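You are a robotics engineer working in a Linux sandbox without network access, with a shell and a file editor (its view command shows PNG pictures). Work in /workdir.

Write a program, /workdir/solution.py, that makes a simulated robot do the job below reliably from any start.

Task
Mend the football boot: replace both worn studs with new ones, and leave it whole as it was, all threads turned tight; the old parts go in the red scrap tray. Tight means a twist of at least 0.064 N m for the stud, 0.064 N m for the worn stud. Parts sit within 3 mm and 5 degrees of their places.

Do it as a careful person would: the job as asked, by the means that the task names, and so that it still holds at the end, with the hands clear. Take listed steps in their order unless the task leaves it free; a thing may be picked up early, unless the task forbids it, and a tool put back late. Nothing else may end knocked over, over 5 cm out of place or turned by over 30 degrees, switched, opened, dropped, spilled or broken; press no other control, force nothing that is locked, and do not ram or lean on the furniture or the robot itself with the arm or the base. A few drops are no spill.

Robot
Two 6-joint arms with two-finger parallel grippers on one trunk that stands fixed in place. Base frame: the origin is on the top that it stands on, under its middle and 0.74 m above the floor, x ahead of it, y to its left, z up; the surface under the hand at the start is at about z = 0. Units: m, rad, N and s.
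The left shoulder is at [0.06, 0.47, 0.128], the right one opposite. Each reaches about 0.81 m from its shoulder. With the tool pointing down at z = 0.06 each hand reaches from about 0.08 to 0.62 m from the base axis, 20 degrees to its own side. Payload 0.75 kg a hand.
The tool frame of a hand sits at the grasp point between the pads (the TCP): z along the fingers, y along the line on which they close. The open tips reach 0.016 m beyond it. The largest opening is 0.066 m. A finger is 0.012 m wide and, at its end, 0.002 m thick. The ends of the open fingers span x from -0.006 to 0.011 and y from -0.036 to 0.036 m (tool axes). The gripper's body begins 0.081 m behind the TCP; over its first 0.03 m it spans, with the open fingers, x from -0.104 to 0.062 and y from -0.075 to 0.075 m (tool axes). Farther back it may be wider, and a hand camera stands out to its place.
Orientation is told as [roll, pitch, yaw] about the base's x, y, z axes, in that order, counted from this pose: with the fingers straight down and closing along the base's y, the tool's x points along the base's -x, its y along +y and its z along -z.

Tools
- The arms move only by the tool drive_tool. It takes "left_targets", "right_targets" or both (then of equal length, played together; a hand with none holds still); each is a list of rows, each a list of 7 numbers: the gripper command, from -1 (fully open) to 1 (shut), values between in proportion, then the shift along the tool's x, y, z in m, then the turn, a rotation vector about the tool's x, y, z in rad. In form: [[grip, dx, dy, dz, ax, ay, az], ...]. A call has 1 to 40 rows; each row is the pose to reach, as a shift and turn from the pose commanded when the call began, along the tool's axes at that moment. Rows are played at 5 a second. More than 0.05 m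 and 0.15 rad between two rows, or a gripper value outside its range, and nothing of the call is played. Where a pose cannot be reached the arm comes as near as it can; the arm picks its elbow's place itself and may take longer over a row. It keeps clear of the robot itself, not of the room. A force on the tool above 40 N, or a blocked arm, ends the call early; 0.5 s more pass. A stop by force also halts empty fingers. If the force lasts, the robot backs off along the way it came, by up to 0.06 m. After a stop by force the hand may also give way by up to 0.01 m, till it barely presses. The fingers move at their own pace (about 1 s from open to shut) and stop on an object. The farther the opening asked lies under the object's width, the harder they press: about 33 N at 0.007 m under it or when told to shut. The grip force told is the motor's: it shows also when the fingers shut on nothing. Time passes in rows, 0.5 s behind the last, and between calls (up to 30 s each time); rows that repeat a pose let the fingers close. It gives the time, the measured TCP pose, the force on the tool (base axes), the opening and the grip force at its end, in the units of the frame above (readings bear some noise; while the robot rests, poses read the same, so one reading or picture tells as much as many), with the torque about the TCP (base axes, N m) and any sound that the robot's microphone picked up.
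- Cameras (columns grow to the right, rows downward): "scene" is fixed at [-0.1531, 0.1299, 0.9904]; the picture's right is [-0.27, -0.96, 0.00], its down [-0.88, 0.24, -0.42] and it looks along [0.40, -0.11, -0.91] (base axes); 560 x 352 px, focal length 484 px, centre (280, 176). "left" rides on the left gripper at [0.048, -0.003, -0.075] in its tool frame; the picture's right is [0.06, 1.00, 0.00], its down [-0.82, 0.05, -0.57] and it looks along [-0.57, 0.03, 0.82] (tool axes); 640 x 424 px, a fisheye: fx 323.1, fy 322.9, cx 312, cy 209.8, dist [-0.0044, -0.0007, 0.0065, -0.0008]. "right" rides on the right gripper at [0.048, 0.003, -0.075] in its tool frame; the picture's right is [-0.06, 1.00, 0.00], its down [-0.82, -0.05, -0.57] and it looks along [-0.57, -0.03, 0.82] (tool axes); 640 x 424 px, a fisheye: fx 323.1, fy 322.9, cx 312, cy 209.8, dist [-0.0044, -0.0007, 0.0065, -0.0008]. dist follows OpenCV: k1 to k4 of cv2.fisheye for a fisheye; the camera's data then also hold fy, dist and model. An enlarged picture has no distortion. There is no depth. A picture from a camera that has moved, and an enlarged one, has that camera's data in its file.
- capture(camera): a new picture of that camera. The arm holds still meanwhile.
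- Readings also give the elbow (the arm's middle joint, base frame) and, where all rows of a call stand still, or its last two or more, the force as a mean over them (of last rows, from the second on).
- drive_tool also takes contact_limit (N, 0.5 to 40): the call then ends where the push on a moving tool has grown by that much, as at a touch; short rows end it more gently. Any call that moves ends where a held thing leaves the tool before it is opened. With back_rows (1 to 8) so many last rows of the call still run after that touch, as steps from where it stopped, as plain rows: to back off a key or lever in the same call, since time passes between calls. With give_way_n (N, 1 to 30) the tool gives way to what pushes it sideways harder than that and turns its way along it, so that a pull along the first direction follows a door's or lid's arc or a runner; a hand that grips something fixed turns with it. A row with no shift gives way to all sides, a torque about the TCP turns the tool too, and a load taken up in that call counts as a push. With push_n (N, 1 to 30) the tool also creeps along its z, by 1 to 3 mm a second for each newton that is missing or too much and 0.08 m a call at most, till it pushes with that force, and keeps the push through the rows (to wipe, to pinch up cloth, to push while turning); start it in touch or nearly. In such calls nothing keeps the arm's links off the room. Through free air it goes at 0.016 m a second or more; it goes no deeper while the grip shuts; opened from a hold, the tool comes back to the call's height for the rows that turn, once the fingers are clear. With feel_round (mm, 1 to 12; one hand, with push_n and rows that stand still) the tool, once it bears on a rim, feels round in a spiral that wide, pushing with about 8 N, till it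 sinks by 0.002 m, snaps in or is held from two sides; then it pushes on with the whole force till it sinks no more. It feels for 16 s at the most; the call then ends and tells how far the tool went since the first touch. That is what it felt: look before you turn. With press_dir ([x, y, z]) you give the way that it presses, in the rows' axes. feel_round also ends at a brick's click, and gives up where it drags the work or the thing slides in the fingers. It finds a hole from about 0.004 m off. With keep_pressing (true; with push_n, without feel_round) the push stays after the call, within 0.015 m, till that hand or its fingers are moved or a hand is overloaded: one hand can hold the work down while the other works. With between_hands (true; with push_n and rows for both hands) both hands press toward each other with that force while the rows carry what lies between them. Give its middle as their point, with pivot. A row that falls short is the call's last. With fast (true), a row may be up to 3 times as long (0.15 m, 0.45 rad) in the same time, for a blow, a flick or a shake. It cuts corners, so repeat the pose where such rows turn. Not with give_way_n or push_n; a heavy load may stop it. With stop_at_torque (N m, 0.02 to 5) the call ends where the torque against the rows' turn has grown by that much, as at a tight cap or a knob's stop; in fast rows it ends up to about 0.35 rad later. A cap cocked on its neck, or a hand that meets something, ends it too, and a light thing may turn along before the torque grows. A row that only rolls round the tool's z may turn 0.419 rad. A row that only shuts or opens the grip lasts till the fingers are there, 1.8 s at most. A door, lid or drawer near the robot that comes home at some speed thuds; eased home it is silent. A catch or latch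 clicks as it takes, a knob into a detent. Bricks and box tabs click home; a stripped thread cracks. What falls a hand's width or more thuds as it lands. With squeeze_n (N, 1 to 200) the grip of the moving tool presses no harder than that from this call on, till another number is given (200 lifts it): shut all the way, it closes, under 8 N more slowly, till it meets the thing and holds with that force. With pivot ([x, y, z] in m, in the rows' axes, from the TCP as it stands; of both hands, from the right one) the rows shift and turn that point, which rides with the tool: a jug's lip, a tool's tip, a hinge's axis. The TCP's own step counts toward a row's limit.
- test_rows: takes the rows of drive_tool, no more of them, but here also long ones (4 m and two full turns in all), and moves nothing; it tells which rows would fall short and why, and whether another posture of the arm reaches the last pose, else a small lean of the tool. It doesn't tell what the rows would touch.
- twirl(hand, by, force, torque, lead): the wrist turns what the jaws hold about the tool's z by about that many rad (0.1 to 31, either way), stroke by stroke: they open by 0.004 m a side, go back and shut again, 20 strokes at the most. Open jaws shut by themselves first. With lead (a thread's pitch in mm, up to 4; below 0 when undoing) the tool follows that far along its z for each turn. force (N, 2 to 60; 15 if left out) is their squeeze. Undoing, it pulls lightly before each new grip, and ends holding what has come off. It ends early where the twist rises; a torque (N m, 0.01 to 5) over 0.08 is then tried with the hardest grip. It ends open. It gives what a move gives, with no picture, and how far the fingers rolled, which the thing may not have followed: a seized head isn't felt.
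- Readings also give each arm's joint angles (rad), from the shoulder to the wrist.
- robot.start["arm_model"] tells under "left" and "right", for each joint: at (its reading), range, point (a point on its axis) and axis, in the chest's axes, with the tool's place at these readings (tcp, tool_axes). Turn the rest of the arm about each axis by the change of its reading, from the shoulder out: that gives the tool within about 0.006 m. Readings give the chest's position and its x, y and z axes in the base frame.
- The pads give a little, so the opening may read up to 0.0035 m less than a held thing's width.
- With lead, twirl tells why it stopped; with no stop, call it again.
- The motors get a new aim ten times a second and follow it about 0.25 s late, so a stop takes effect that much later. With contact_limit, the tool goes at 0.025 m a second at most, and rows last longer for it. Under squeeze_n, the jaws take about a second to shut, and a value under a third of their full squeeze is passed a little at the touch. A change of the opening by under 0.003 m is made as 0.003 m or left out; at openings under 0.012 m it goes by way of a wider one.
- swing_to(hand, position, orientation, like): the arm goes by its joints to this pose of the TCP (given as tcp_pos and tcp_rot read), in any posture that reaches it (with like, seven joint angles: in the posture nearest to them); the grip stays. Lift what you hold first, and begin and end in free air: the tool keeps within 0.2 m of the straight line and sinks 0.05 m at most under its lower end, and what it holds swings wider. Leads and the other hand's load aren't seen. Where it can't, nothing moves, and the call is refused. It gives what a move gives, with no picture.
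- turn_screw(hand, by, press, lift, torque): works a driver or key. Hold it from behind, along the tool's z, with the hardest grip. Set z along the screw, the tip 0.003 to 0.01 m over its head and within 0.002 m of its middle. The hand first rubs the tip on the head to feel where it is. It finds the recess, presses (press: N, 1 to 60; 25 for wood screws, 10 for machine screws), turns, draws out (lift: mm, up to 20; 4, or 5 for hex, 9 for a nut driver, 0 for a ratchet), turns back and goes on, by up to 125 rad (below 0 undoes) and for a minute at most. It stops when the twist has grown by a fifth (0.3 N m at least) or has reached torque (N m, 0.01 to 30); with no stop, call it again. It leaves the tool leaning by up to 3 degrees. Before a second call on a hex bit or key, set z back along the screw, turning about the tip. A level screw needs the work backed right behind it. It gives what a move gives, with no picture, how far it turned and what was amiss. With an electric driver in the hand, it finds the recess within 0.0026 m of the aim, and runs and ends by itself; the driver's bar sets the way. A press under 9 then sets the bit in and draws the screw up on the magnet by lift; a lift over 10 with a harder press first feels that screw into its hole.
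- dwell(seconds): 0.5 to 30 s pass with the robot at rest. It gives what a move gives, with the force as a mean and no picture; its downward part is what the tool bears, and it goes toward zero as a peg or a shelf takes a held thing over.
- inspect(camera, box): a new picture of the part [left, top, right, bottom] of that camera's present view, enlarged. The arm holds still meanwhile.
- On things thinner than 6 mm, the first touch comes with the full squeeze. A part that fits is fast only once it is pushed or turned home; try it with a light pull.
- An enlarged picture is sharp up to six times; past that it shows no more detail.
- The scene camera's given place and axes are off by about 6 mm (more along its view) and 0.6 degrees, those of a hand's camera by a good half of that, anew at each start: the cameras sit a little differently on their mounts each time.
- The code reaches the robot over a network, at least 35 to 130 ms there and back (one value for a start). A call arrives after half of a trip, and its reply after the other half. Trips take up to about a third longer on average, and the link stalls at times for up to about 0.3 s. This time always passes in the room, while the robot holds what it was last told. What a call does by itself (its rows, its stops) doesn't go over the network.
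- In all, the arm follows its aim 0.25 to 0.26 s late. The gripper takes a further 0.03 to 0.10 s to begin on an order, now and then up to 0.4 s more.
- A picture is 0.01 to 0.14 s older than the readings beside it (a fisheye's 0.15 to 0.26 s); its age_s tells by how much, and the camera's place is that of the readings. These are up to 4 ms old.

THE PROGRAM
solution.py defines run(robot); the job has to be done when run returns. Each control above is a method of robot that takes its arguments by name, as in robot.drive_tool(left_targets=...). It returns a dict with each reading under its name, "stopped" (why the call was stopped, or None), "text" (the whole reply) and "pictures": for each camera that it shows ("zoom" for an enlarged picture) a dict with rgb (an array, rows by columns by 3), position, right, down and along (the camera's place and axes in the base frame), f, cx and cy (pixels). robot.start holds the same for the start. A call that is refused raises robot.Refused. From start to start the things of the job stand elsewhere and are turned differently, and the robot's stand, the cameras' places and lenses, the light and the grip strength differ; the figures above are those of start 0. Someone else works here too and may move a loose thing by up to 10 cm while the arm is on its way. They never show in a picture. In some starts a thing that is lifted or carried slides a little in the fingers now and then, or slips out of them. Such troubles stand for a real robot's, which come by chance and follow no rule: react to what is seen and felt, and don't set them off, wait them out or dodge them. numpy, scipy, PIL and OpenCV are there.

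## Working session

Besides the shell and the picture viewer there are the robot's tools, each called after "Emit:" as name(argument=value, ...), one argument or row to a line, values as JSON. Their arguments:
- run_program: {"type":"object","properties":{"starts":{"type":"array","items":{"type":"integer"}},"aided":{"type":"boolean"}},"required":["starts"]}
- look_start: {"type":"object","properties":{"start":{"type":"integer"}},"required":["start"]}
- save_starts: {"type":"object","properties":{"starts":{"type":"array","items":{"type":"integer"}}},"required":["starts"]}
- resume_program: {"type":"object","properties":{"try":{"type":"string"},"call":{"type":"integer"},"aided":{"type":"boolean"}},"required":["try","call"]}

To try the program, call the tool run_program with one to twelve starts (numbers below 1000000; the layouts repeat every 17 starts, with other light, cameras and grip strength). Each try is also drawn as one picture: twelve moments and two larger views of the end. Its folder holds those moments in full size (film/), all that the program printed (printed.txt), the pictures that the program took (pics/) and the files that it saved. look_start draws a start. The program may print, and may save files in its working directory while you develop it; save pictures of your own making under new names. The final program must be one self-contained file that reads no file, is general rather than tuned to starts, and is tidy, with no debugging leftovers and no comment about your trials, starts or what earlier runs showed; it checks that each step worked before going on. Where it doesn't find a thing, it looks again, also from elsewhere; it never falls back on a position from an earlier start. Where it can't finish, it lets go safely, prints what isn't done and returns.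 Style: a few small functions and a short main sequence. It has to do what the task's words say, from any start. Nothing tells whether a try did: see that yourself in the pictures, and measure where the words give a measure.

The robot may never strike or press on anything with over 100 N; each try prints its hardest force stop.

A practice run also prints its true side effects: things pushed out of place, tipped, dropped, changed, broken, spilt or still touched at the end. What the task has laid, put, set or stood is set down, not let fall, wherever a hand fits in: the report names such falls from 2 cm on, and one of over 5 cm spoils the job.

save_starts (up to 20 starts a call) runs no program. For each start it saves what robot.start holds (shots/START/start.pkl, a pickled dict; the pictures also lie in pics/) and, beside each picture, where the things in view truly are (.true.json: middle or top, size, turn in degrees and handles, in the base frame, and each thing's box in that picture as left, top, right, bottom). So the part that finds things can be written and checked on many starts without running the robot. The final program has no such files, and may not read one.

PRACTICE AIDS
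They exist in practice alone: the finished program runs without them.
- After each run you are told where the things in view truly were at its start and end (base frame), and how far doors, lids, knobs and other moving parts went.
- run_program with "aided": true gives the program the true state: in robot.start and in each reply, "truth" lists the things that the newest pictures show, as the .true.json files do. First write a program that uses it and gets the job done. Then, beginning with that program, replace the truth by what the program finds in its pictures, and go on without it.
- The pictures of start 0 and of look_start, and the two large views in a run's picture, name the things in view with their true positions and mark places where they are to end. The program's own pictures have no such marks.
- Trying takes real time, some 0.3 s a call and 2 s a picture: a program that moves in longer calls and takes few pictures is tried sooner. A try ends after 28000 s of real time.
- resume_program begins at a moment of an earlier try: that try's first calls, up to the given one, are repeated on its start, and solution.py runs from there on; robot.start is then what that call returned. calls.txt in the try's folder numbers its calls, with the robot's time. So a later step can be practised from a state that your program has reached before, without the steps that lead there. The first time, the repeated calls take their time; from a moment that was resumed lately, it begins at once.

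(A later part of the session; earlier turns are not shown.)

```bash
cd /workdir; ls runs | tail -20; wc -l src/*.py; ls runs/034_start11
```

```text
033_start12
033_start13
033_start14
033_start16
033_start3
033_start33
033_start50
033_start67
033_start7
033_start8
034_start10
034_start11
034_start12
034_start13
034_start16
034_start33
034_start4
034_start50
034_start67
034_start84
  149 src/a_base.py
  316 src/b_see.py
  283 src/c_hand.py
  388 src/d_job.py
   84 src/z_dbg.py
 1220 total
calls.txt
film
film.png
keep.pkl
log.txt
pics
printed.txt
solution.py
```

```bash
cd /workdir; cat src/a_base.py src/b_see.py
```

```text
"""Mends a football boot: the worn studs go into the scrap tray, new ones are screwed in tight.

The boot stands sole up. The left hand serves the tray, the right hand serves the block of
new studs, and the hand that is nearer to a socket does the turning there. The arms' readings
are too rough for such small parts, so each hand corrects them by what its own camera sees.
"""
from contextlib import suppress

import cv2
import numpy as np
from numpy.linalg import inv, norm, solve
from scipy.optimize import least_squares
from scipy.spatial.transform import Rotation

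X, Y, Z = np.eye(3)

# The boot's frame lies on the table, with x towards the heel. Each socket sits in a white boss.
SOLE = 0.148
SOCKETS = np.array([[0.101, 0.021, SOLE], [0.101, -0.021, SOLE], [-0.015, 0.028, SOLE],
                    [-0.015, -0.028, SOLE], [-0.065, 0.028, SOLE], [-0.065, -0.026, SOLE]])
BOSS_RADIUS, BOSS_HEIGHT = 0.013, 0.0056
BOOT_SPINE, BOOT_RADIUS = 0.085, 0.05
BLOCK_SIZE = np.array([0.11, 0.07, 0.03])
TRAY_SIZE = np.array([0.11, 0.09, 0.025])
TRAY_FLOOR = 0.004

# A stud's frame lies under its flange, with z along its axis and x through a face of its hexagon.
NEW, WORN = 0.018, 0.0145  # how high each kind stands
MIDDLE = 0.0065 * Z
SHANK = 0.005
PITCH = 0.0008
FACE = np.pi / 3
STROKE = 2 * FACE

PADS = 0.0115 * Z  # where the fingertips hold a stud, in the tool's frame
GAPE = 0.028  # the opening that fits round a stud
TILTS = np.radians([0, 20, 30, 40])  # grips that can set a stud on a socket
SIDEWAYS = np.radians([-90, 90])  # grips for a stud that lies on its side
TRANSIT = 0.23  # the height at which a hand clears everything, also with a stud in it
WALL_AHEAD, WALL_LEFT = 0.52, 0.485  # how far the gripper and the elbow may go
PLAY = np.array([0.003, 0.017, 0.009, 0.004, 0.004, 0.0001])  # how far friction holds each joint back


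class Trouble(Exception):
    """A step could not be done."""


# ---------------------------------------------------------------- geometry

def pose(place=(0, 0, 0), turn=(0, 0, 0)):
    """The 4 x 4 pose, or stack of poses, with this place and rotation vector."""
    result = np.tile(np.eye(4), np.broadcast(place, turn).shape[:-1] + (1, 1))
    result[..., :3, :3] = Rotation.from_rotvec(turn).as_matrix()
    result[..., :3, 3] = place
    return result


def origin(frame):
    return frame[:3, 3]


def heading(frame):
    return np.arctan2(-frame[0, 1], frame[1, 1])


def leaning(frame):
    return np.arctan2(norm(frame[:2, 2]), frame[2, 2])


def moved(frame, shift=(0, 0, 0), turn=(0, 0, 0), pivot=None):
    """The frame turned about a pivot (its own origin if none is given), then shifted."""
    pivot = origin(frame) if pivot is None else pivot
    return pose(pivot + shift, turn) @ pose(-pivot) @ frame


def placed(frame, points):
    """Points of a frame, or of each of a stack of frames, in the frame's parent."""
    return points @ np.swapaxes(frame[..., :3, :3], -1, -2) + frame[..., None, :3, 3]


def turn_between(first, second):
    """The rotation vector, in base axes, that takes one pose's axes to another's."""
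    return Rotation.from_matrix(second[:3, :3] @ first[:3, :3].T).as_rotvec()


def gap_between(first, second):
    """The shift and the turn that take one pose to another."""
    return np.r_[origin(second) - origin(first), turn_between(first, second)]


def unit(vectors):
    return vectors / (norm(vectors, axis=-1, keepdims=True) + 1e-12)


def wrap(angle, period=2 * np.pi):
    return (angle + period / 2) % period - period / 2


def grid(*axes):
    """All combinations of these coordinates, one to a row."""
    return np.stack(np.meshgrid(*axes, indexing="ij"), -1).reshape(-1, len(axes))


def circle(radius, height, count):
    """Points on a level circle about the z axis, and their outward directions."""
    angles = np.arange(count) * 2 * np.pi / count
    outward = np.stack([np.cos(angles), np.sin(angles), 0 * angles], 1)
    return radius * outward + height * Z, outward


# The outer corners of the gripper's body and of its fingertips, in the tool's frame.
GRIPPER = np.vstack([grid([-0.03, 0.03], [-0.075, -0.04, 0.04, 0.075], [-0.081, -0.111]),
                     grid([-0.115, -0.07], [-0.025, 0.025], [-0.081, -0.111]),
                     grid([0.062], [-0.012, 0.012], [-0.062, -0.111])])
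FINGERTIPS = grid([-0.005, 0.0082], [-GAPE / 2, GAPE / 2], [0.0155])


def grasp(tilt=0):
    """The tool's pose in the frame of a stud that it holds, with the camera on the -x side and
    the wrist tilted that way. The fingertips stay clear of the flange."""
    tool = pose(turn=(np.pi - tilt) * Y) @ pose(-PADS - 0.006 * np.sin(tilt) * X)
    return moved(tool, (0.005 - placed(tool, FINGERTIPS)[:, 2].min()) * Z)


def tipped(lean, yaw=0):
    """The frame of a stud that rests on a surface, leaning this far, in the surface's frame."""
    return pose(0.002 * Z, yaw * Z) @ pose(MIDDLE, lean * Y) @ pose(-MIDDLE)


# A loose stud comes to rest upright, on its shank and its flange, or on its flange and its side.
RESTS = np.array([tipped(lean, 2 * np.pi * k / count)
                  for lean, count in ((0, 1), (0.6, 24), (1.83, 36)) for k in range(count)])


def mouth(index):
    """The frame, in the boot's, of a stud that stands loose on a socket."""
    return pose(SOCKETS[index] + SHANK * Z)


def raised(seat):
    """How high a stud stands above the sole, given its seat: its frame in the boot's."""
    return seat[2, 3] - SOLE


def astray(seat, index):
    """Whether a stud stands beside a socket rather than in it."""
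    return norm((origin(seat) - SOCKETS[index])[:2]) > 0.0012


# ---------------------------------------------------------------- pictures

class View:
    """A picture with the pose and lens of its camera."""

    def __init__(self, picture):
        self.rgb = np.asarray(picture["rgb"], np.float32)
        axes = np.transpose([picture["right"], picture["down"], picture["along"]])
        self.pose = pose(picture["position"], Rotation.from_matrix(axes).as_rotvec())
        self.focal = np.array([picture["f"], picture.get("fy", picture["f"])])
        self.centre = np.array([picture["cx"], picture["cy"]]) - 0.5
        self.dist = picture["dist"] if picture.get("model") == "fisheye" else None

    def project(self, points):
        local = (points - origin(self.pose)) @ self.pose[:3, :3]
        if self.dist is None:
            scale = 1 / np.maximum(local[..., 2], 1e-6)
        else:
            radius = np.hypot(local[..., 0], local[..., 1]) + 1e-12
            angle = np.arctan2(radius, local[..., 2])
            scale = angle * np.polyval([*self.dist[::-1], 1], angle ** 2) / radius
        return local[..., :2] * scale[..., None] * self.focal + self.centre

    def colours(self, points):
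        return sample(self.rgb, self.project(points))

    def edges(self, frame, points, tangents):
        """Where edges of a frame lie in the picture, and their normals there."""
        pixels = self.project(placed(frame, points))
        along = self.project(placed(frame, points + 1e-4 * tangents)) - pixels
        return pixels, unit(along)[..., ::-1] * [-1, 1]


def blurred(image, sigma):
    return cv2.GaussianBlur(image, (0, 0), sigma)


def sample(image, pixels, border=cv2.BORDER_CONSTANT):
    rows = pixels.reshape(-1, pixels.shape[-2], 2).astype(np.float32)
    parts = [cv2.remap(image, rows[i:i + 30000], None, cv2.INTER_LINEAR, borderMode=border)
             for i in range(0, len(rows), 30000)]
    return np.concatenate(parts).reshape(pixels.shape[:-1] + image.shape[2:])


def hues(colours):
    """How much red exceeds green, and green exceeds blue, whatever the brightness."""
    red, green, blue = np.moveaxis(colours / (colours.sum(-1, keepdims=True) + 30), -1, 0)
    return red - green, green - blue


def is_brown(colours):
    orange, yellow = hues(colours)
    return (orange + yellow > 0.12) & (yellow > 0.4 * orange) & (orange > 0.3 * yellow)


def is_red(colours):
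    orange, yellow = hues(colours)
    return (orange > 0.18) & (yellow < 0.25 * orange)


# ---------------------------------------------------------------- finding things roughly

CELL = 0.002
TABLE = grid(np.arange(-50, 330), np.arange(-280, 280), [0]).reshape(380, 560, 3) * CELL


def overhead(view, height):
    """The picture redrawn from straight above, true to scale for things at this height."""
    return view.colours(TABLE + height * Z)


def ring_mean(image, inner, outer):
    steps = np.arange(-round(outer / CELL), round(outer / CELL) + 1) * CELL
    radius = np.hypot(steps, steps[:, None])
    kernel = np.float32((radius >= inner) & (radius <= outer))
    return cv2.filter2D(np.float32(image), -1, kernel / kernel.sum())


def find_boot(view):
    """The boot's frame, from the pattern of white bosses on its dark sole; None if not seen."""
    light = np.log(overhead(view, SOLE).max(2) + 15)
    spots = ring_mean(light, 0, 0.011) - np.log(ring_mean(np.exp(3 * light), 0.016, 0.02)) / 3
    spots = np.pad(np.clip(spots, -0.3, 0.7), 60)
    best, boot = 1.5, None
    for yaw in np.radians(np.arange(0, 360, 1.5)):
        cells = np.round(placed(pose(turn=yaw * Z), SOCKETS)[:, :2] / CELL).astype(int) + 60
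        score = sum(spots[i:i + light.shape[0], j:j + light.shape[1]] for i, j in cells)
        if score.max() > best:
            best, boot = score.max(), pose(TABLE.reshape(-1, 3)[score.argmax()], yaw * Z)
    return boot


def studs_on(view, boot):
    """What stands in each socket: WORN, NEW or None."""
    def ring(radius, height):
        return view.colours(placed(boot @ pose(SOCKETS), circle(radius, height, 12)[0]))

    brownness = sum(hues(ring(0.003, 0.008).mean(1)))
    worn = brownness > np.median(brownness) + 0.12
    empty = ring(0.001, 0).max(2).mean(1) < 0.6 * ring(0.0065, 0).max(2).min(1)
    return [WORN if brown else None if hole else NEW for brown, hole in zip(worn, empty)]


def find_box(mask, size):
    """The frame of the patch in a mask from above that is most like a box of this size."""
    mask = cv2.morphologyEx(np.uint8(mask), cv2.MORPH_OPEN, np.ones((3, 3)))
    best, box = 0.05, None
    for outline in cv2.findContours(mask, cv2.RETR_EXTERNAL, cv2.CHAIN_APPROX_SIMPLE)[0]:
        points = TABLE[outline[:, 0, 1], outline[:, 0, 0], :2]
        middle, sides, angle = cv2.minAreaRect(np.float32(points))
        excess = np.sort(sides)[::-1] - size[:2]
        if np.abs(excess).sum() < best and excess.min() > -0.015:
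            yaw = np.radians(angle + 90 * (sides[1] > sides[0]))
            best, box = np.abs(excess).sum(), pose([*middle, 0], yaw * Z)
    return box


def find_tray(view):
    return find_box(is_red(overhead(view, 0.7 * TRAY_SIZE[2])), TRAY_SIZE)


def find_block(view):
    return find_box(is_brown(overhead(view, BLOCK_SIZE[2])), BLOCK_SIZE)


def peaks(score, least, spacing):
    """The places of the highest scores from above, best first and no nearer than this spacing."""
    places = []
    while score.max() > least:
        best = TABLE.reshape(-1, 3)[score.argmax()]
        distance = norm(TABLE - best, axis=2)
        places.append(TABLE[(distance < spacing / 2) & (score > 0.85 * score.max())].mean(0))
        score = score * (distance > spacing)
    return places


def within(frame, size, margin):
    return (np.abs(placed(inv(frame), TABLE))[..., :2] < size[:2] / 2 - margin).all(2)


def studs_in(view, tray):
    """The places of the worn studs that lie in the tray."""
    brown = is_brown(overhead(view, TRAY_FLOOR + 0.008))
    return peaks(ring_mean(brown, 0, 0.006) * within(tray, TRAY_SIZE, 0.005), 0.55, 0.015)


def studs_at(view, block):
    """The spots on the block where new studs are."""
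    image = overhead(view, BLOCK_SIZE[2] + 0.006)
    metal = ring_mean(~is_brown(image) & (image.max(2) > 40), 0, 0.009) * within(block, BLOCK_SIZE, 0.016)
    return [pose(place + BLOCK_SIZE[2] * Z) for place in peaks(metal, 0.3, 0.025)]


def studs_adrift(view, boot, top):
    """The spots on the sole, between the bosses, where something like a stud of this kind lies."""
    image = overhead(view, SOLE)
    clear = norm(TABLE[..., None, :2] - placed(boot, SOCKETS)[:, :2], axis=-1).min(-1) > 0.015
    sole = clear & within(boot @ pose(0.01 * X), np.array([0.21, 0.06]), 0)
    metal = clear & (is_brown(image) if top == WORN else image.min(2) > 2 * np.median(image[sole]))
    score = sole * (ring_mean(metal, 0, 0.007) - 2 * ring_mean(metal, 0.014, 0.018))
    return [pose(place + (SOLE - BOSS_HEIGHT) * Z) for place in peaks(score, 0.6, 0.02)]


def studs_fallen(view, top):
    """The spots on the bare table where something like a stud of this kind lies."""
    image = overhead(view, 0.008)
    edges = cv2.morphologyEx(np.log(image + 20), cv2.MORPH_GRADIENT, np.ones((2, 2))).max(2) > 0.15
    patches = cv2.morphologyEx(np.uint8(edges), cv2.MORPH_CLOSE, np.ones((3, 3)))
    shade, brown = image.min(2), is_brown(image)
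    bare = ring_mean((shade > 0.4 * np.percentile(shade[shade > 0], 75)) & ~brown, 0.015, 0.021) > 0.8
    fitting = bare & ((ring_mean(brown, 0, 0.008) > 0.3) == (top == WORN))
    sizes, middles = cv2.connectedComponentsWithStats(patches)[2:]
    return [pose(TABLE[i, j]) for (*_, width, length, area), (j, i) in zip(sizes, middles.astype(int))
            if area > 65 and max(width, length) < 20 and fitting[i, j]]


# ---------------------------------------------------------------- measuring things closely

def refine(view, frame, outline, strength, spans, firmness):
    """Snaps a frame's outline to the picture's edges, looking as far as each span (pixels) in
    turn. Gives the frame, the outline's points, and which of them lie on an edge."""
    expected = frame
    for span in spans:
        points, tangents = outline(frame)
        pixels, normals = view.edges(frame, points, tangents)
        steps = np.arange(-span, span + 0.1, 0.25)
        profile = strength(pixels[:, None] + steps[:, None] * normals[:, None], normals[:, None])
        peak, height = steps[profile.argmax(1), None], profile.max(1, keepdims=True)
        crest = np.maximum(profile - 0.7 * height, 0) * (np.abs(steps - peak) < 1.5) + 1e-9
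        targets = pixels + normals * (crest @ steps / crest.sum(1))[:, None]
        weights = ((np.abs(peak) < span) * (height > 2) * np.sqrt(np.minimum(height / 8, 1)))[:, 0]

        def misfit(change):
            trial = moved(frame, change[:3] * 1e-3, change[3:] * 1e-2, origin(view.pose))
            gaps = ((view.project(placed(trial, points)) - targets) * normals).sum(1) * weights
            soft = span / 5 * np.sign(gaps) * np.sqrt(np.log1p((5 * gaps / span) ** 2))
            return np.r_[soft, 0.01 * change[:3], firmness * turn_between(expected, trial)]

        result = least_squares(misfit, np.zeros(6), method="lm")
        frame = moved(frame, result.x[:3] * 1e-3, result.x[3:] * 1e-2, origin(view.pose))
    return frame, points, (weights > 0) & (np.abs(result.fun[:-6]) < 0.2 * span)


def seek_boot(view, boot, turn):
    """The frame near a rough one, and turned about this far, at which the white bosses best fit."""
    white = blurred(view.rgb.min(2), 2)
    rings = np.array([circle(0.011, -0.003, 12)[0], circle(0.017, -0.006, 12)[0]])
    points = (SOCKETS[:, None, None] + rings).reshape(-1, 3)
    spread = np.array([0.012, 0.012, 0.008, turn, turn, turn])
    random, middle, cloud = np.random.default_rng(0), np.zeros(6), np.diag(spread ** 2)
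    for _ in range(8):
        tries = random.multivariate_normal(middle, cloud, 2000)
        frames = moved(boot, tries[:, :3], tries[:, 3:], origin(view.pose))
        shades = sample(white, view.project(placed(frames, points)), cv2.BORDER_REPLICATE)
        inner, outer = shades.reshape(-1, len(SOCKETS), 2, 12).mean(3).T
        score = norm(np.maximum(inner - outer, 0), axis=0) - 0.5 * ((tries / spread) ** 2).sum(1)
        best = tries[score.argsort()[-40:]]
        middle, cloud = best.mean(0), 1.3 * np.cov(best.T)
    return moved(boot, middle[:3], middle[3:], origin(view.pose))


def fit_boot(view, boot, firmness):
    """The boot's frame from the rims of its bosses, and how many bosses bear it out."""
    white = blurred(view.rgb.min(2), 0.6)
    rim, outward = circle(BOSS_RADIUS, -BOSS_HEIGHT, 72)
    points, outward = (SOCKETS[:, None] + rim).reshape(-1, 3), np.tile(outward, (len(SOCKETS), 1))

    def outline(frame):
        sight = unit(origin(inv(frame) @ view.pose) - points)
        seen = (sight * (outward + 0.45 * Z)).sum(1) > 0.09
        return points[seen], np.cross(Z, outward[seen])

    def strength(pixels, normals):
        deep, inner, outer, far = (sample(white, pixels + k * normals) for k in (-3, -0.5, 0.5, 3))
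        return np.maximum(inner - outer, 0) * (far < 0.6 * deep) * (far > 0) * (deep - far > 25)

    boot, points, matched = refine(view, boot, outline, strength, (9, 6, 4, 3, 2.5), firmness)
    counts = (norm(points[matched, None] - SOCKETS, axis=2) < 0.02).sum(0)
    return boot, int((counts >= 12).sum())


def stud_outline(eye, top):
    """Points and tangents of the edges of a stud that show from an eye in the stud's frame."""
    toward, above = unit(eye * [1, 1, 0]), unit(eye)[2]
    parts = []
    for radius, height, count, facing in ((0.0036, top, 36, -2 if above > 0.3 else -4 * above),
                                          (0.0092, 0.0018, 80, 0), (0.0092, 0, 80, min(0.5, 2 * above))):
        rim, outward = circle(radius, height, count)
        seen = outward @ toward > facing
        parts.append((rim[seen], np.cross(Z, outward[seen])))
    spread = np.linspace(-0.4, 0.4, 6)[:, None]
    faces, corners = circle(1, 0, 12)[0].reshape(6, 2, 3).swapaxes(0, 1)
    for face, corner in zip(faces, corners):
        along = np.tile(np.cross(Z, face), (6, 1))
        for height in (0.003, 0.0115) if above > -0.4 else (0.0115,):
            if face @ toward > 0.35 or (0 < top - height < 0.005 and above > 0.3):
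                parts.append((0.0065 * face + 0.0075 * spread * along + height * Z, along))
        if corner @ toward > (0.3 if above > 0.3 else -0.4):
            parts.append((0.0075 * corner + (0.00725 + 0.0085 * spread) * Z, np.tile(Z, (6, 1))))
    return [np.concatenate(part) for part in zip(*parts)]


def contrast(view, sigma):
    """A function that tells how sharply the colour changes across given normals at given pixels."""
    down, right = np.gradient(blurred(view.rgb, sigma) * sigma, axis=(0, 1))
    return lambda pixels, normals: norm(sample(right, pixels) * normals[..., :1]
                                        + sample(down, pixels) * normals[..., 1:], axis=-1)


def fit_stud(view, guesses, top, reach, hand=None):
    """A stud's frame, from guesses at how it stands that may be this far off, and spun any way;
    None if it doesn't show clearly. If a hand holds it, only the slot between the fingers counts."""
    rough, sharp = contrast(view, 3), contrast(view, 1.3)

    def outline(frame):
        points, tangents = stud_outline(origin(inv(frame) @ view.pose), top)
        if hand is None:
            return points, tangents
        clear = np.abs(placed(inv(hand.pose) @ frame, points)[:, 1]) < 0.0055
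        return points[clear], tangents[clear]

    def ranked(frames, across):
        shifts, results = grid(across, across) @ view.pose[:3, :2].T, []
        for frame in frames:
            points, tangents = outline(frame)
            pixels = view.project(placed(frame, points) + shifts[:, None])
            score = np.sqrt(rough(pixels, view.edges(frame, points, tangents)[1])).mean(1)
            crests = score * (score == cv2.dilate(score.reshape(len(across), -1), np.ones((3, 3))).ravel())
            results += [(score[k], moved(frame, shifts[k])) for k in crests.argsort()[-3:]]
        return [frame for _, frame in sorted(results, key=lambda result: -result[0])]

    best, found = 0.55, None
    for stud in ranked(guesses, np.arange(-reach, reach, 0.0003))[:10]:
        spun = 0
        for spans in ((12, 7), (7, 4, 3, 3)):
            turned = ranked(stud @ pose(turn=grid([0], [0], np.arange(-6, 6) * FACE / 12 - spun)), [0])[0]
            spun += heading(inv(stud) @ turned)
            stud, _, matched = refine(view, turned, outline, sharp, spans, 2)
        if matched.mean() > best:
            best, found = matched.mean(), stud
    return found


def fingertip(view, side):
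    """The pixels of the two inner corners of a dark fingertip in an enlarged picture of it."""
    shade = np.uint8(blurred(view.rgb.max(2), 1))
    dark = cv2.threshold(shade, 0, 1, cv2.THRESH_BINARY_INV + cv2.THRESH_OTSU)[1]
    outlines = cv2.findContours(dark, cv2.RETR_EXTERNAL, cv2.CHAIN_APPROX_NONE)[0]
    edge = max(outlines, key=cv2.contourArea)[:, 0].astype(float)
    near = edge[np.argmax(edge @ [0.6 * side, -0.8])]
    offset = (edge[edge[:, 1] < len(shade) - 2] - near) * [side, 1]
    flank = offset[(offset[:, 1] >= 0) & (offset[:, 1] < 250) & (offset[:, 0] > -130)]
    end = flank[flank[:, 1].argmax()]
    return near, near + flank[np.argmax(flank @ [end[1], -end[0]])] * [side, 1]
```

```bash
cd /workdir; cat src/c_hand.py
```

```text
# ---------------------------------------------------------------- a hand

class Hand:
    """One arm with its gripper and camera. Poses are its readings, levelled by what it has seen."""

    def __init__(self, robot, side):
        self.robot, self.side = robot, side
        model = robot.start["arm_model"][side]
        shoulder, elbow, wrist = np.array(model["point"])[[1, 3, 5]]
        self.shoulder = shoulder + robot.start["chest position"]
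        self.link = (norm(elbow - shoulder) + norm(wrist - elbow)) / 2
        self.length = norm(model["tcp"] - wrist)
        self.home = pose(self.shoulder * Y + [0.3, 0, 0.29], np.pi * Y)
        self.grip, self.slant, self.rise, self.mount = -1, np.zeros(3), 0, np.zeros(3)
        self.lead = np.zeros(6)  # how far each joint's command is ahead of the joint
        self.held = None  # the frame, in the tool's, of the stud that is being carried
        self.take(robot.start)
        self.camera = View(robot.start["pictures"][side])
        self.camera.pose = inv(self.read) @ self.camera.pose

    def take(self, reply):
        """Notes a reply's readings; tells why the call was stopped, if it was."""
        turn = Rotation.from_euler("xyz", reply[self.side + "_tcp_rot"]).as_rotvec()
        self.read = pose(reply[self.side + "_tcp_pos"], turn) @ pose(turn=np.pi * Y)
        self.opening, self.force = reply[self.side + "_opening"], norm(reply[self.side + "_force"])
        return reply["stopped"] or ("out of reach" if "out of reach" in reply["text"] else "")

    @property
    def pose(self):
        return moved(self.read, self.rise * Z, self.slant)

    @property
    def eye(self):
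        return origin(self.pose @ pose(-self.mount) @ self.camera.pose)

    # ------------------------------------------------------------ seeing

    def level(self, frame):
        """Corrects the readings by a seen frame that truly stands upright on the table."""
        slant = np.cross(frame[:3, 2], Z)
        frame = moved(frame, turn=slant, pivot=origin(self.pose))
        self.slant, self.rise = self.slant + slant, self.rise - frame[2, 3]
        return pose([*frame[:2, 3], 0], heading(frame) * Z)

    def view(self, point=None, width=0.036):
        """A picture of the hand's camera; enlarged to this width about a point, if one is given."""
        self.take(self.robot.dwell(seconds=0.5))
        if point is None:
            view = View(self.robot.capture(camera=self.side)["pictures"][self.side])
        else:
            half = self.camera.focal[0] * width / 2 / norm(point - self.eye)
            size = np.array(self.camera.rgb.shape[1::-1])
            middle = self.camera.project(origin(inv(self.pose) @ pose(point)) + self.mount)
            middle = np.clip(middle, half, size - half)
            box = [int(edge) for edge in (*(middle - half), *(middle + half))]
            view = View(self.robot.inspect(camera=self.side, box=box)["pictures"]["zoom"])
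        view.pose = self.pose @ pose(-self.mount) @ inv(self.read) @ view.pose
        return view

    def overlook(self, frame, distance):
        """A picture of a frame's origin from above, with its x axis across the picture."""
        middle = self.bearing(frame) / 2
        yaw = middle + wrap(heading(frame) + np.pi / 2 - middle, np.pi)
        self.go(self.reachable(pose(origin(frame), yaw * Z) @ pose(distance * Z, np.pi * Y), distance * Z))
        return self.view()

    def calibrate(self):
        """Finds how the camera sits on its mount, from the fingertips seen against the bare table."""
        self.open(0.066)
        for ahead, aside in ((0.3, 0.85), (0.34, 0.7), (0.27, 0.6), (0.36, 0.9)):
            self.go(pose([ahead, aside * self.shoulder[1], 0.25], np.pi * Y))
            sightings = []
            for side in (1, -1):
                corners = placed(self.pose, grid([0.0082, -0.0019], [-side * self.opening / 2], [0.0155]))
                view = self.view(corners[0])
                sightings.append((view, corners, fingertip(view, side)))
            result = least_squares(lambda shift: np.ravel(
                [view.project(corners + self.pose[:3, :3] @ shift * 1e-3) - seen
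                 for view, corners, seen in sightings]), np.zeros(3))
            if np.abs(result.fun).max() < 8:
                self.mount = self.mount + result.x * 1e-3
                return self.park()
        raise Trouble(f"the {self.side} camera can't make out its fingertips")

    def measure(self, guesses, top, reach):
        """A stud's frame, from guesses that may be this far off. Looks again, and wider, if need be."""
        middle = placed(guesses, top / 2 * Z).mean((0, 1))
        for wider in (0, 0.003, 0.006):
            view = self.view(middle, 0.031 + 2 * (reach + wider))
            stud = fit_stud(view, guesses, top, reach + wider, None if self.held is None else self)
            if stud is not None:
                return stud
        raise Trouble("the stud doesn't show clearly")

    def measure_held(self):
        """Corrects the frame of the new stud between the fingers, where it may have slid or swung."""
        swings = np.arange(-0.4, 0.41, 0.05)[:, None] * Y
        stud = self.measure(self.pose @ moved(self.held, turn=swings, pivot=PADS), NEW, 0.004)
        self.held = inv(self.pose) @ stud

    # ------------------------------------------------------------ the arm's shape

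    def bearing(self, frame):
        """The direction from the shoulder to a frame."""
        return np.arctan2(*(origin(frame) - self.shoulder)[1::-1])

    def swivel(self, goal):
        """How far the wrist is rolled from the middle of its range at a pose."""
        return wrap(heading(goal) - self.bearing(goal))

    def joints(self, read):
        """Where the elbow and the wrist are, counted from the shoulder, when this pose is read."""
        wrist = origin(read) - self.length * read[:3, 2] - self.shoulder
        upward = unit(Z - unit(wrist) * unit(wrist)[2])
        return wrist / 2 + upward * np.sqrt(max(self.link ** 2 - wrist @ wrist / 4, 1e-4)), wrist

    def jacobian(self, tip):
        """How each joint shifts a point of the tool and turns the tool. The wrist counts as a ball joint."""
        elbow, wrist = self.joints(self.read)
        level = unit(np.cross(wrist, Z))
        axes = np.array([Z, level, level, level, np.cross(level, Z), Z])
        levers = origin(self.read @ pose(tip)) - self.shoulder - [0 * Z, 0 * Z, elbow, wrist, wrist, wrist]
        return np.c_[np.cross(axes, levers), axes].T

    def slack(self, goal):
        """The least margin at a pose: of the arm's reach, of the wrist's bend, and to the walls."""
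        read = moved(goal, -self.rise * Z, -self.slant)
        elbow, wrist = self.joints(read)
        bend = np.arccos(unit(wrist - elbow) @ read[:3, 2])
        return min(1.97 * self.link - norm(wrist), norm(wrist[:2]) - 0.14,
                   0.15 * (0.87 - abs(bend - 1.25)), WALL_LEFT - (self.shoulder + elbow)[1],
                   WALL_AHEAD - placed(read, GRIPPER)[:, 0].max())

    def reachable(self, goal, tip=PADS):
        """The pose, leaning about a point of the tool as far as the arm needs."""
        axis = unit(np.cross(origin(goal) - self.shoulder, Z))
        for angle in sorted(np.arange(-60, 61) * 0.02, key=abs):
            leant = moved(goal, turn=angle * axis, pivot=origin(goal @ pose(tip)))
            if self.slack(leant) > 0:
                return leant
        raise Trouble(f"the {self.side} hand can't reach that far")

    # ------------------------------------------------------------ moving

    def drive(self, rows, **options):
        """Plays rows of shifts and turns in the tool's axes; tells why it was stopped, if it was."""
        aim = self.read @ pose(rows[-1][:3], rows[-1][3:])
        rows = [[float(value) for value in (self.grip, *row)] for row in rows]
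        stopped = self.take(self.robot.drive_tool(**{self.side + "_targets": rows}, **options))
        shortfall = solve(self.jacobian(0 * Z), gap_between(self.read, aim))
        self.lead = np.clip(self.lead + shortfall, -PLAY, PLAY) * (not stopped)
        return stopped

    def path(self, goal, step):
        """Rows for the straight way to a pose, rolling the way that the wrist's range allows."""
        start, shift = self.pose, origin(goal) - origin(self.pose)
        swing = unit(np.cross(start[:3, 2], goal[:3, 2])) * leaning(inv(start) @ goal)
        roll = turn_between(moved(start, turn=swing), goal) @ goal[:3, 2]
        allowed = self.swivel(start) + self.bearing(start) - self.swivel(goal) - self.bearing(goal)
        roll = allowed + wrap(roll - allowed)
        count = int(max(norm(shift) / step, np.hypot(roll, norm(swing)) / 0.125)) + 1
        shares = np.arange(1, count + 1)[:, None] / count
        return moved(start, shares * shift, shares * swing) @ pose(turn=shares * roll * Z)

    def follow(self, path, **options):
        """Moves through these poses; tells why it was stopped, if it was."""
        rows = [[*(origin(row) - origin(self.pose)) @ self.read[:3, :3],
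                 *turn_between(self.pose, row) @ self.pose[:3, :3]] for row in path]
        return self.drive(rows + rows[-1:], **options)

    def move(self, goal, step=0.035, **options):
        """Moves to a pose by steps no longer than this; tells why it was stopped, if it was."""
        path = self.path(self.reachable(goal), step)
        halfway = path[len(path) // 2]
        if len(path) > 22 or (len(path) > 3 and self.slack(halfway) < -0.004):
            return self.move(halfway, step, **options) or self.move(goal, step, **options)
        return self.follow(path, **options)

    def go(self, goal):
        """Goes to a pose over the top of everything."""
        path = [goal]
        if norm((origin(goal) - origin(self.pose))[:2]) > 0.03:
            path = [moved(end, (TRANSIT - end[2, 3]) * Z) for end in (self.pose, goal)
                    if end[2, 3] < TRANSIT - 0.01] + path
        for waypoint in path:
            if self.move(waypoint):
                raise Trouble(f"the {self.side} hand was stopped on its way")

    def park(self):
        if norm(origin(self.home) - origin(self.pose)) > 0.03:
            self.go(self.home)

    def nudge(self, goal, tip=PADS):
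        """One short move of a point of the tool, with as much more as the joints need to break free.
        The shoulder sticks most, so it stays still where a slight lean of the tool does as well."""
        jacobian, gap = self.jacobian(tip), gap_between(self.pose @ pose(tip), goal @ pose(tip))
        gap[2] *= abs(gap[2]) > 0.0012
        steps, lean = solve(jacobian, gap), solve(jacobian, np.r_[0, 0, 0, jacobian[3:, 1]])
        if abs(steps[1]) < 0.022 * abs(lean[1]):
            steps -= lean * steps[1] / lean[1]
        steps += 0.8 * np.abs(np.tanh(4 * steps / PLAY)) * (np.sign(steps) * PLAY - self.lead)
        shift, turn = np.split(jacobian @ steps, 2)
        return self.follow(self.path(moved(self.pose, shift, turn, origin(self.pose @ pose(tip))), 0.008))

    def settle(self, goal, tolerance=0.0006):
        """Creeps up on a pose till the pads, or the held stud, are this near to it sideways."""
        tip = PADS if self.held is None else origin(self.held)
        goal = self.reachable(goal, tip)
        for spare in np.linspace(0, 0.0008, 17):
            gap = gap_between(self.pose @ pose(tip), goal @ pose(tip))
            if (norm(gap[:2]) < tolerance + spare and abs(gap[2]) < 0.0013 + tolerance / 3 + spare
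                    and norm(gap[3:]) < 0.03 + 30 * spare):
                return
            if self.nudge(goal, tip) or self.force > 15:
                raise Trouble(f"the {self.side} hand met something")
        raise Trouble(f"the {self.side} hand doesn't come to rest where it should")

    def lower(self, goal):
        """Sinks the held stud the last few millimetres to a pose, without dragging what it meets."""
        for share in (1, 0.5, 0.3, 0.3):
            gap = origin(goal @ self.held) - origin(self.pose @ self.held)
            if gap[2] > -0.0013 or self.nudge(moved(self.pose, gap * [share, share, 1]), origin(self.held)):
                return

    def withdraw(self):
        self.nudge(moved(self.pose, 0.01 * Z))
        self.move(moved(self.pose, 0.02 * Z), step=0.008)

    def roll(self, angle, rate=0.4, **options):
        """Rolls about the tool's z; tells why it was stopped, if it was."""
        count = int(abs(angle) / rate) + 1
        return self.drive([[0, 0, 0, 0, 0, angle * min(k / count, 1)] for k in range(1, count + 2)],
                          **options)

    # ------------------------------------------------------------ gripping

    def open(self, width=GAPE):
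        self.grip, self.held = max(1 - width / 0.033, -1), None
        self.drive(np.zeros((2, 6)))

    def shut(self, force):
        self.grip = 1
        self.drive(np.zeros((2, 6)), squeeze_n=force)
        self.check_grip()

    def check_grip(self):
        if self.opening < 0.0105:
            raise Trouble(f"the {self.side} hand has no hold on the stud")

    def pick(self, stud, tool):
        """Grips a stud with the tool at this pose in its frame and lifts it a little.
        Gives its frame in the tool's."""
        self.settle(stud @ tool)
        self.shut(20)
        held = inv(self.pose) @ stud
        if self.nudge(moved(self.pose, 0.01 * Z)):
            raise Trouble("the stud can't be lifted")
        return held

    def set_down(self, goal):
        """Lowers the held stud till it touches, which it should do at this pose, and lets go."""
        self.settle(moved(goal, 0.025 * Z), 0.003)
        for early in np.arange(6) * 0.003:
            self.move(moved(goal, -0.015 * Z), step=0.003, contact_limit=5)
            if self.pose[2, 3] < goal[2, 3] + early:
                break
        self.open()
        self.withdraw()

    def back_off(self):
        """Gets clear of the work, keeping hold only of a stud that is being carried.
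        Fingers that have shut on nothing may be beside a stud, so they rise before they open."""
        self.take(self.robot.dwell(seconds=0.5))
        empty = self.opening < 0.004
        if self.held is None and not empty:
            self.open()
        self.slant, self.rise = np.zeros(3), 0
        if self.pose[2, 3] < TRANSIT:
            self.withdraw()
        if empty:
            self.open()
```

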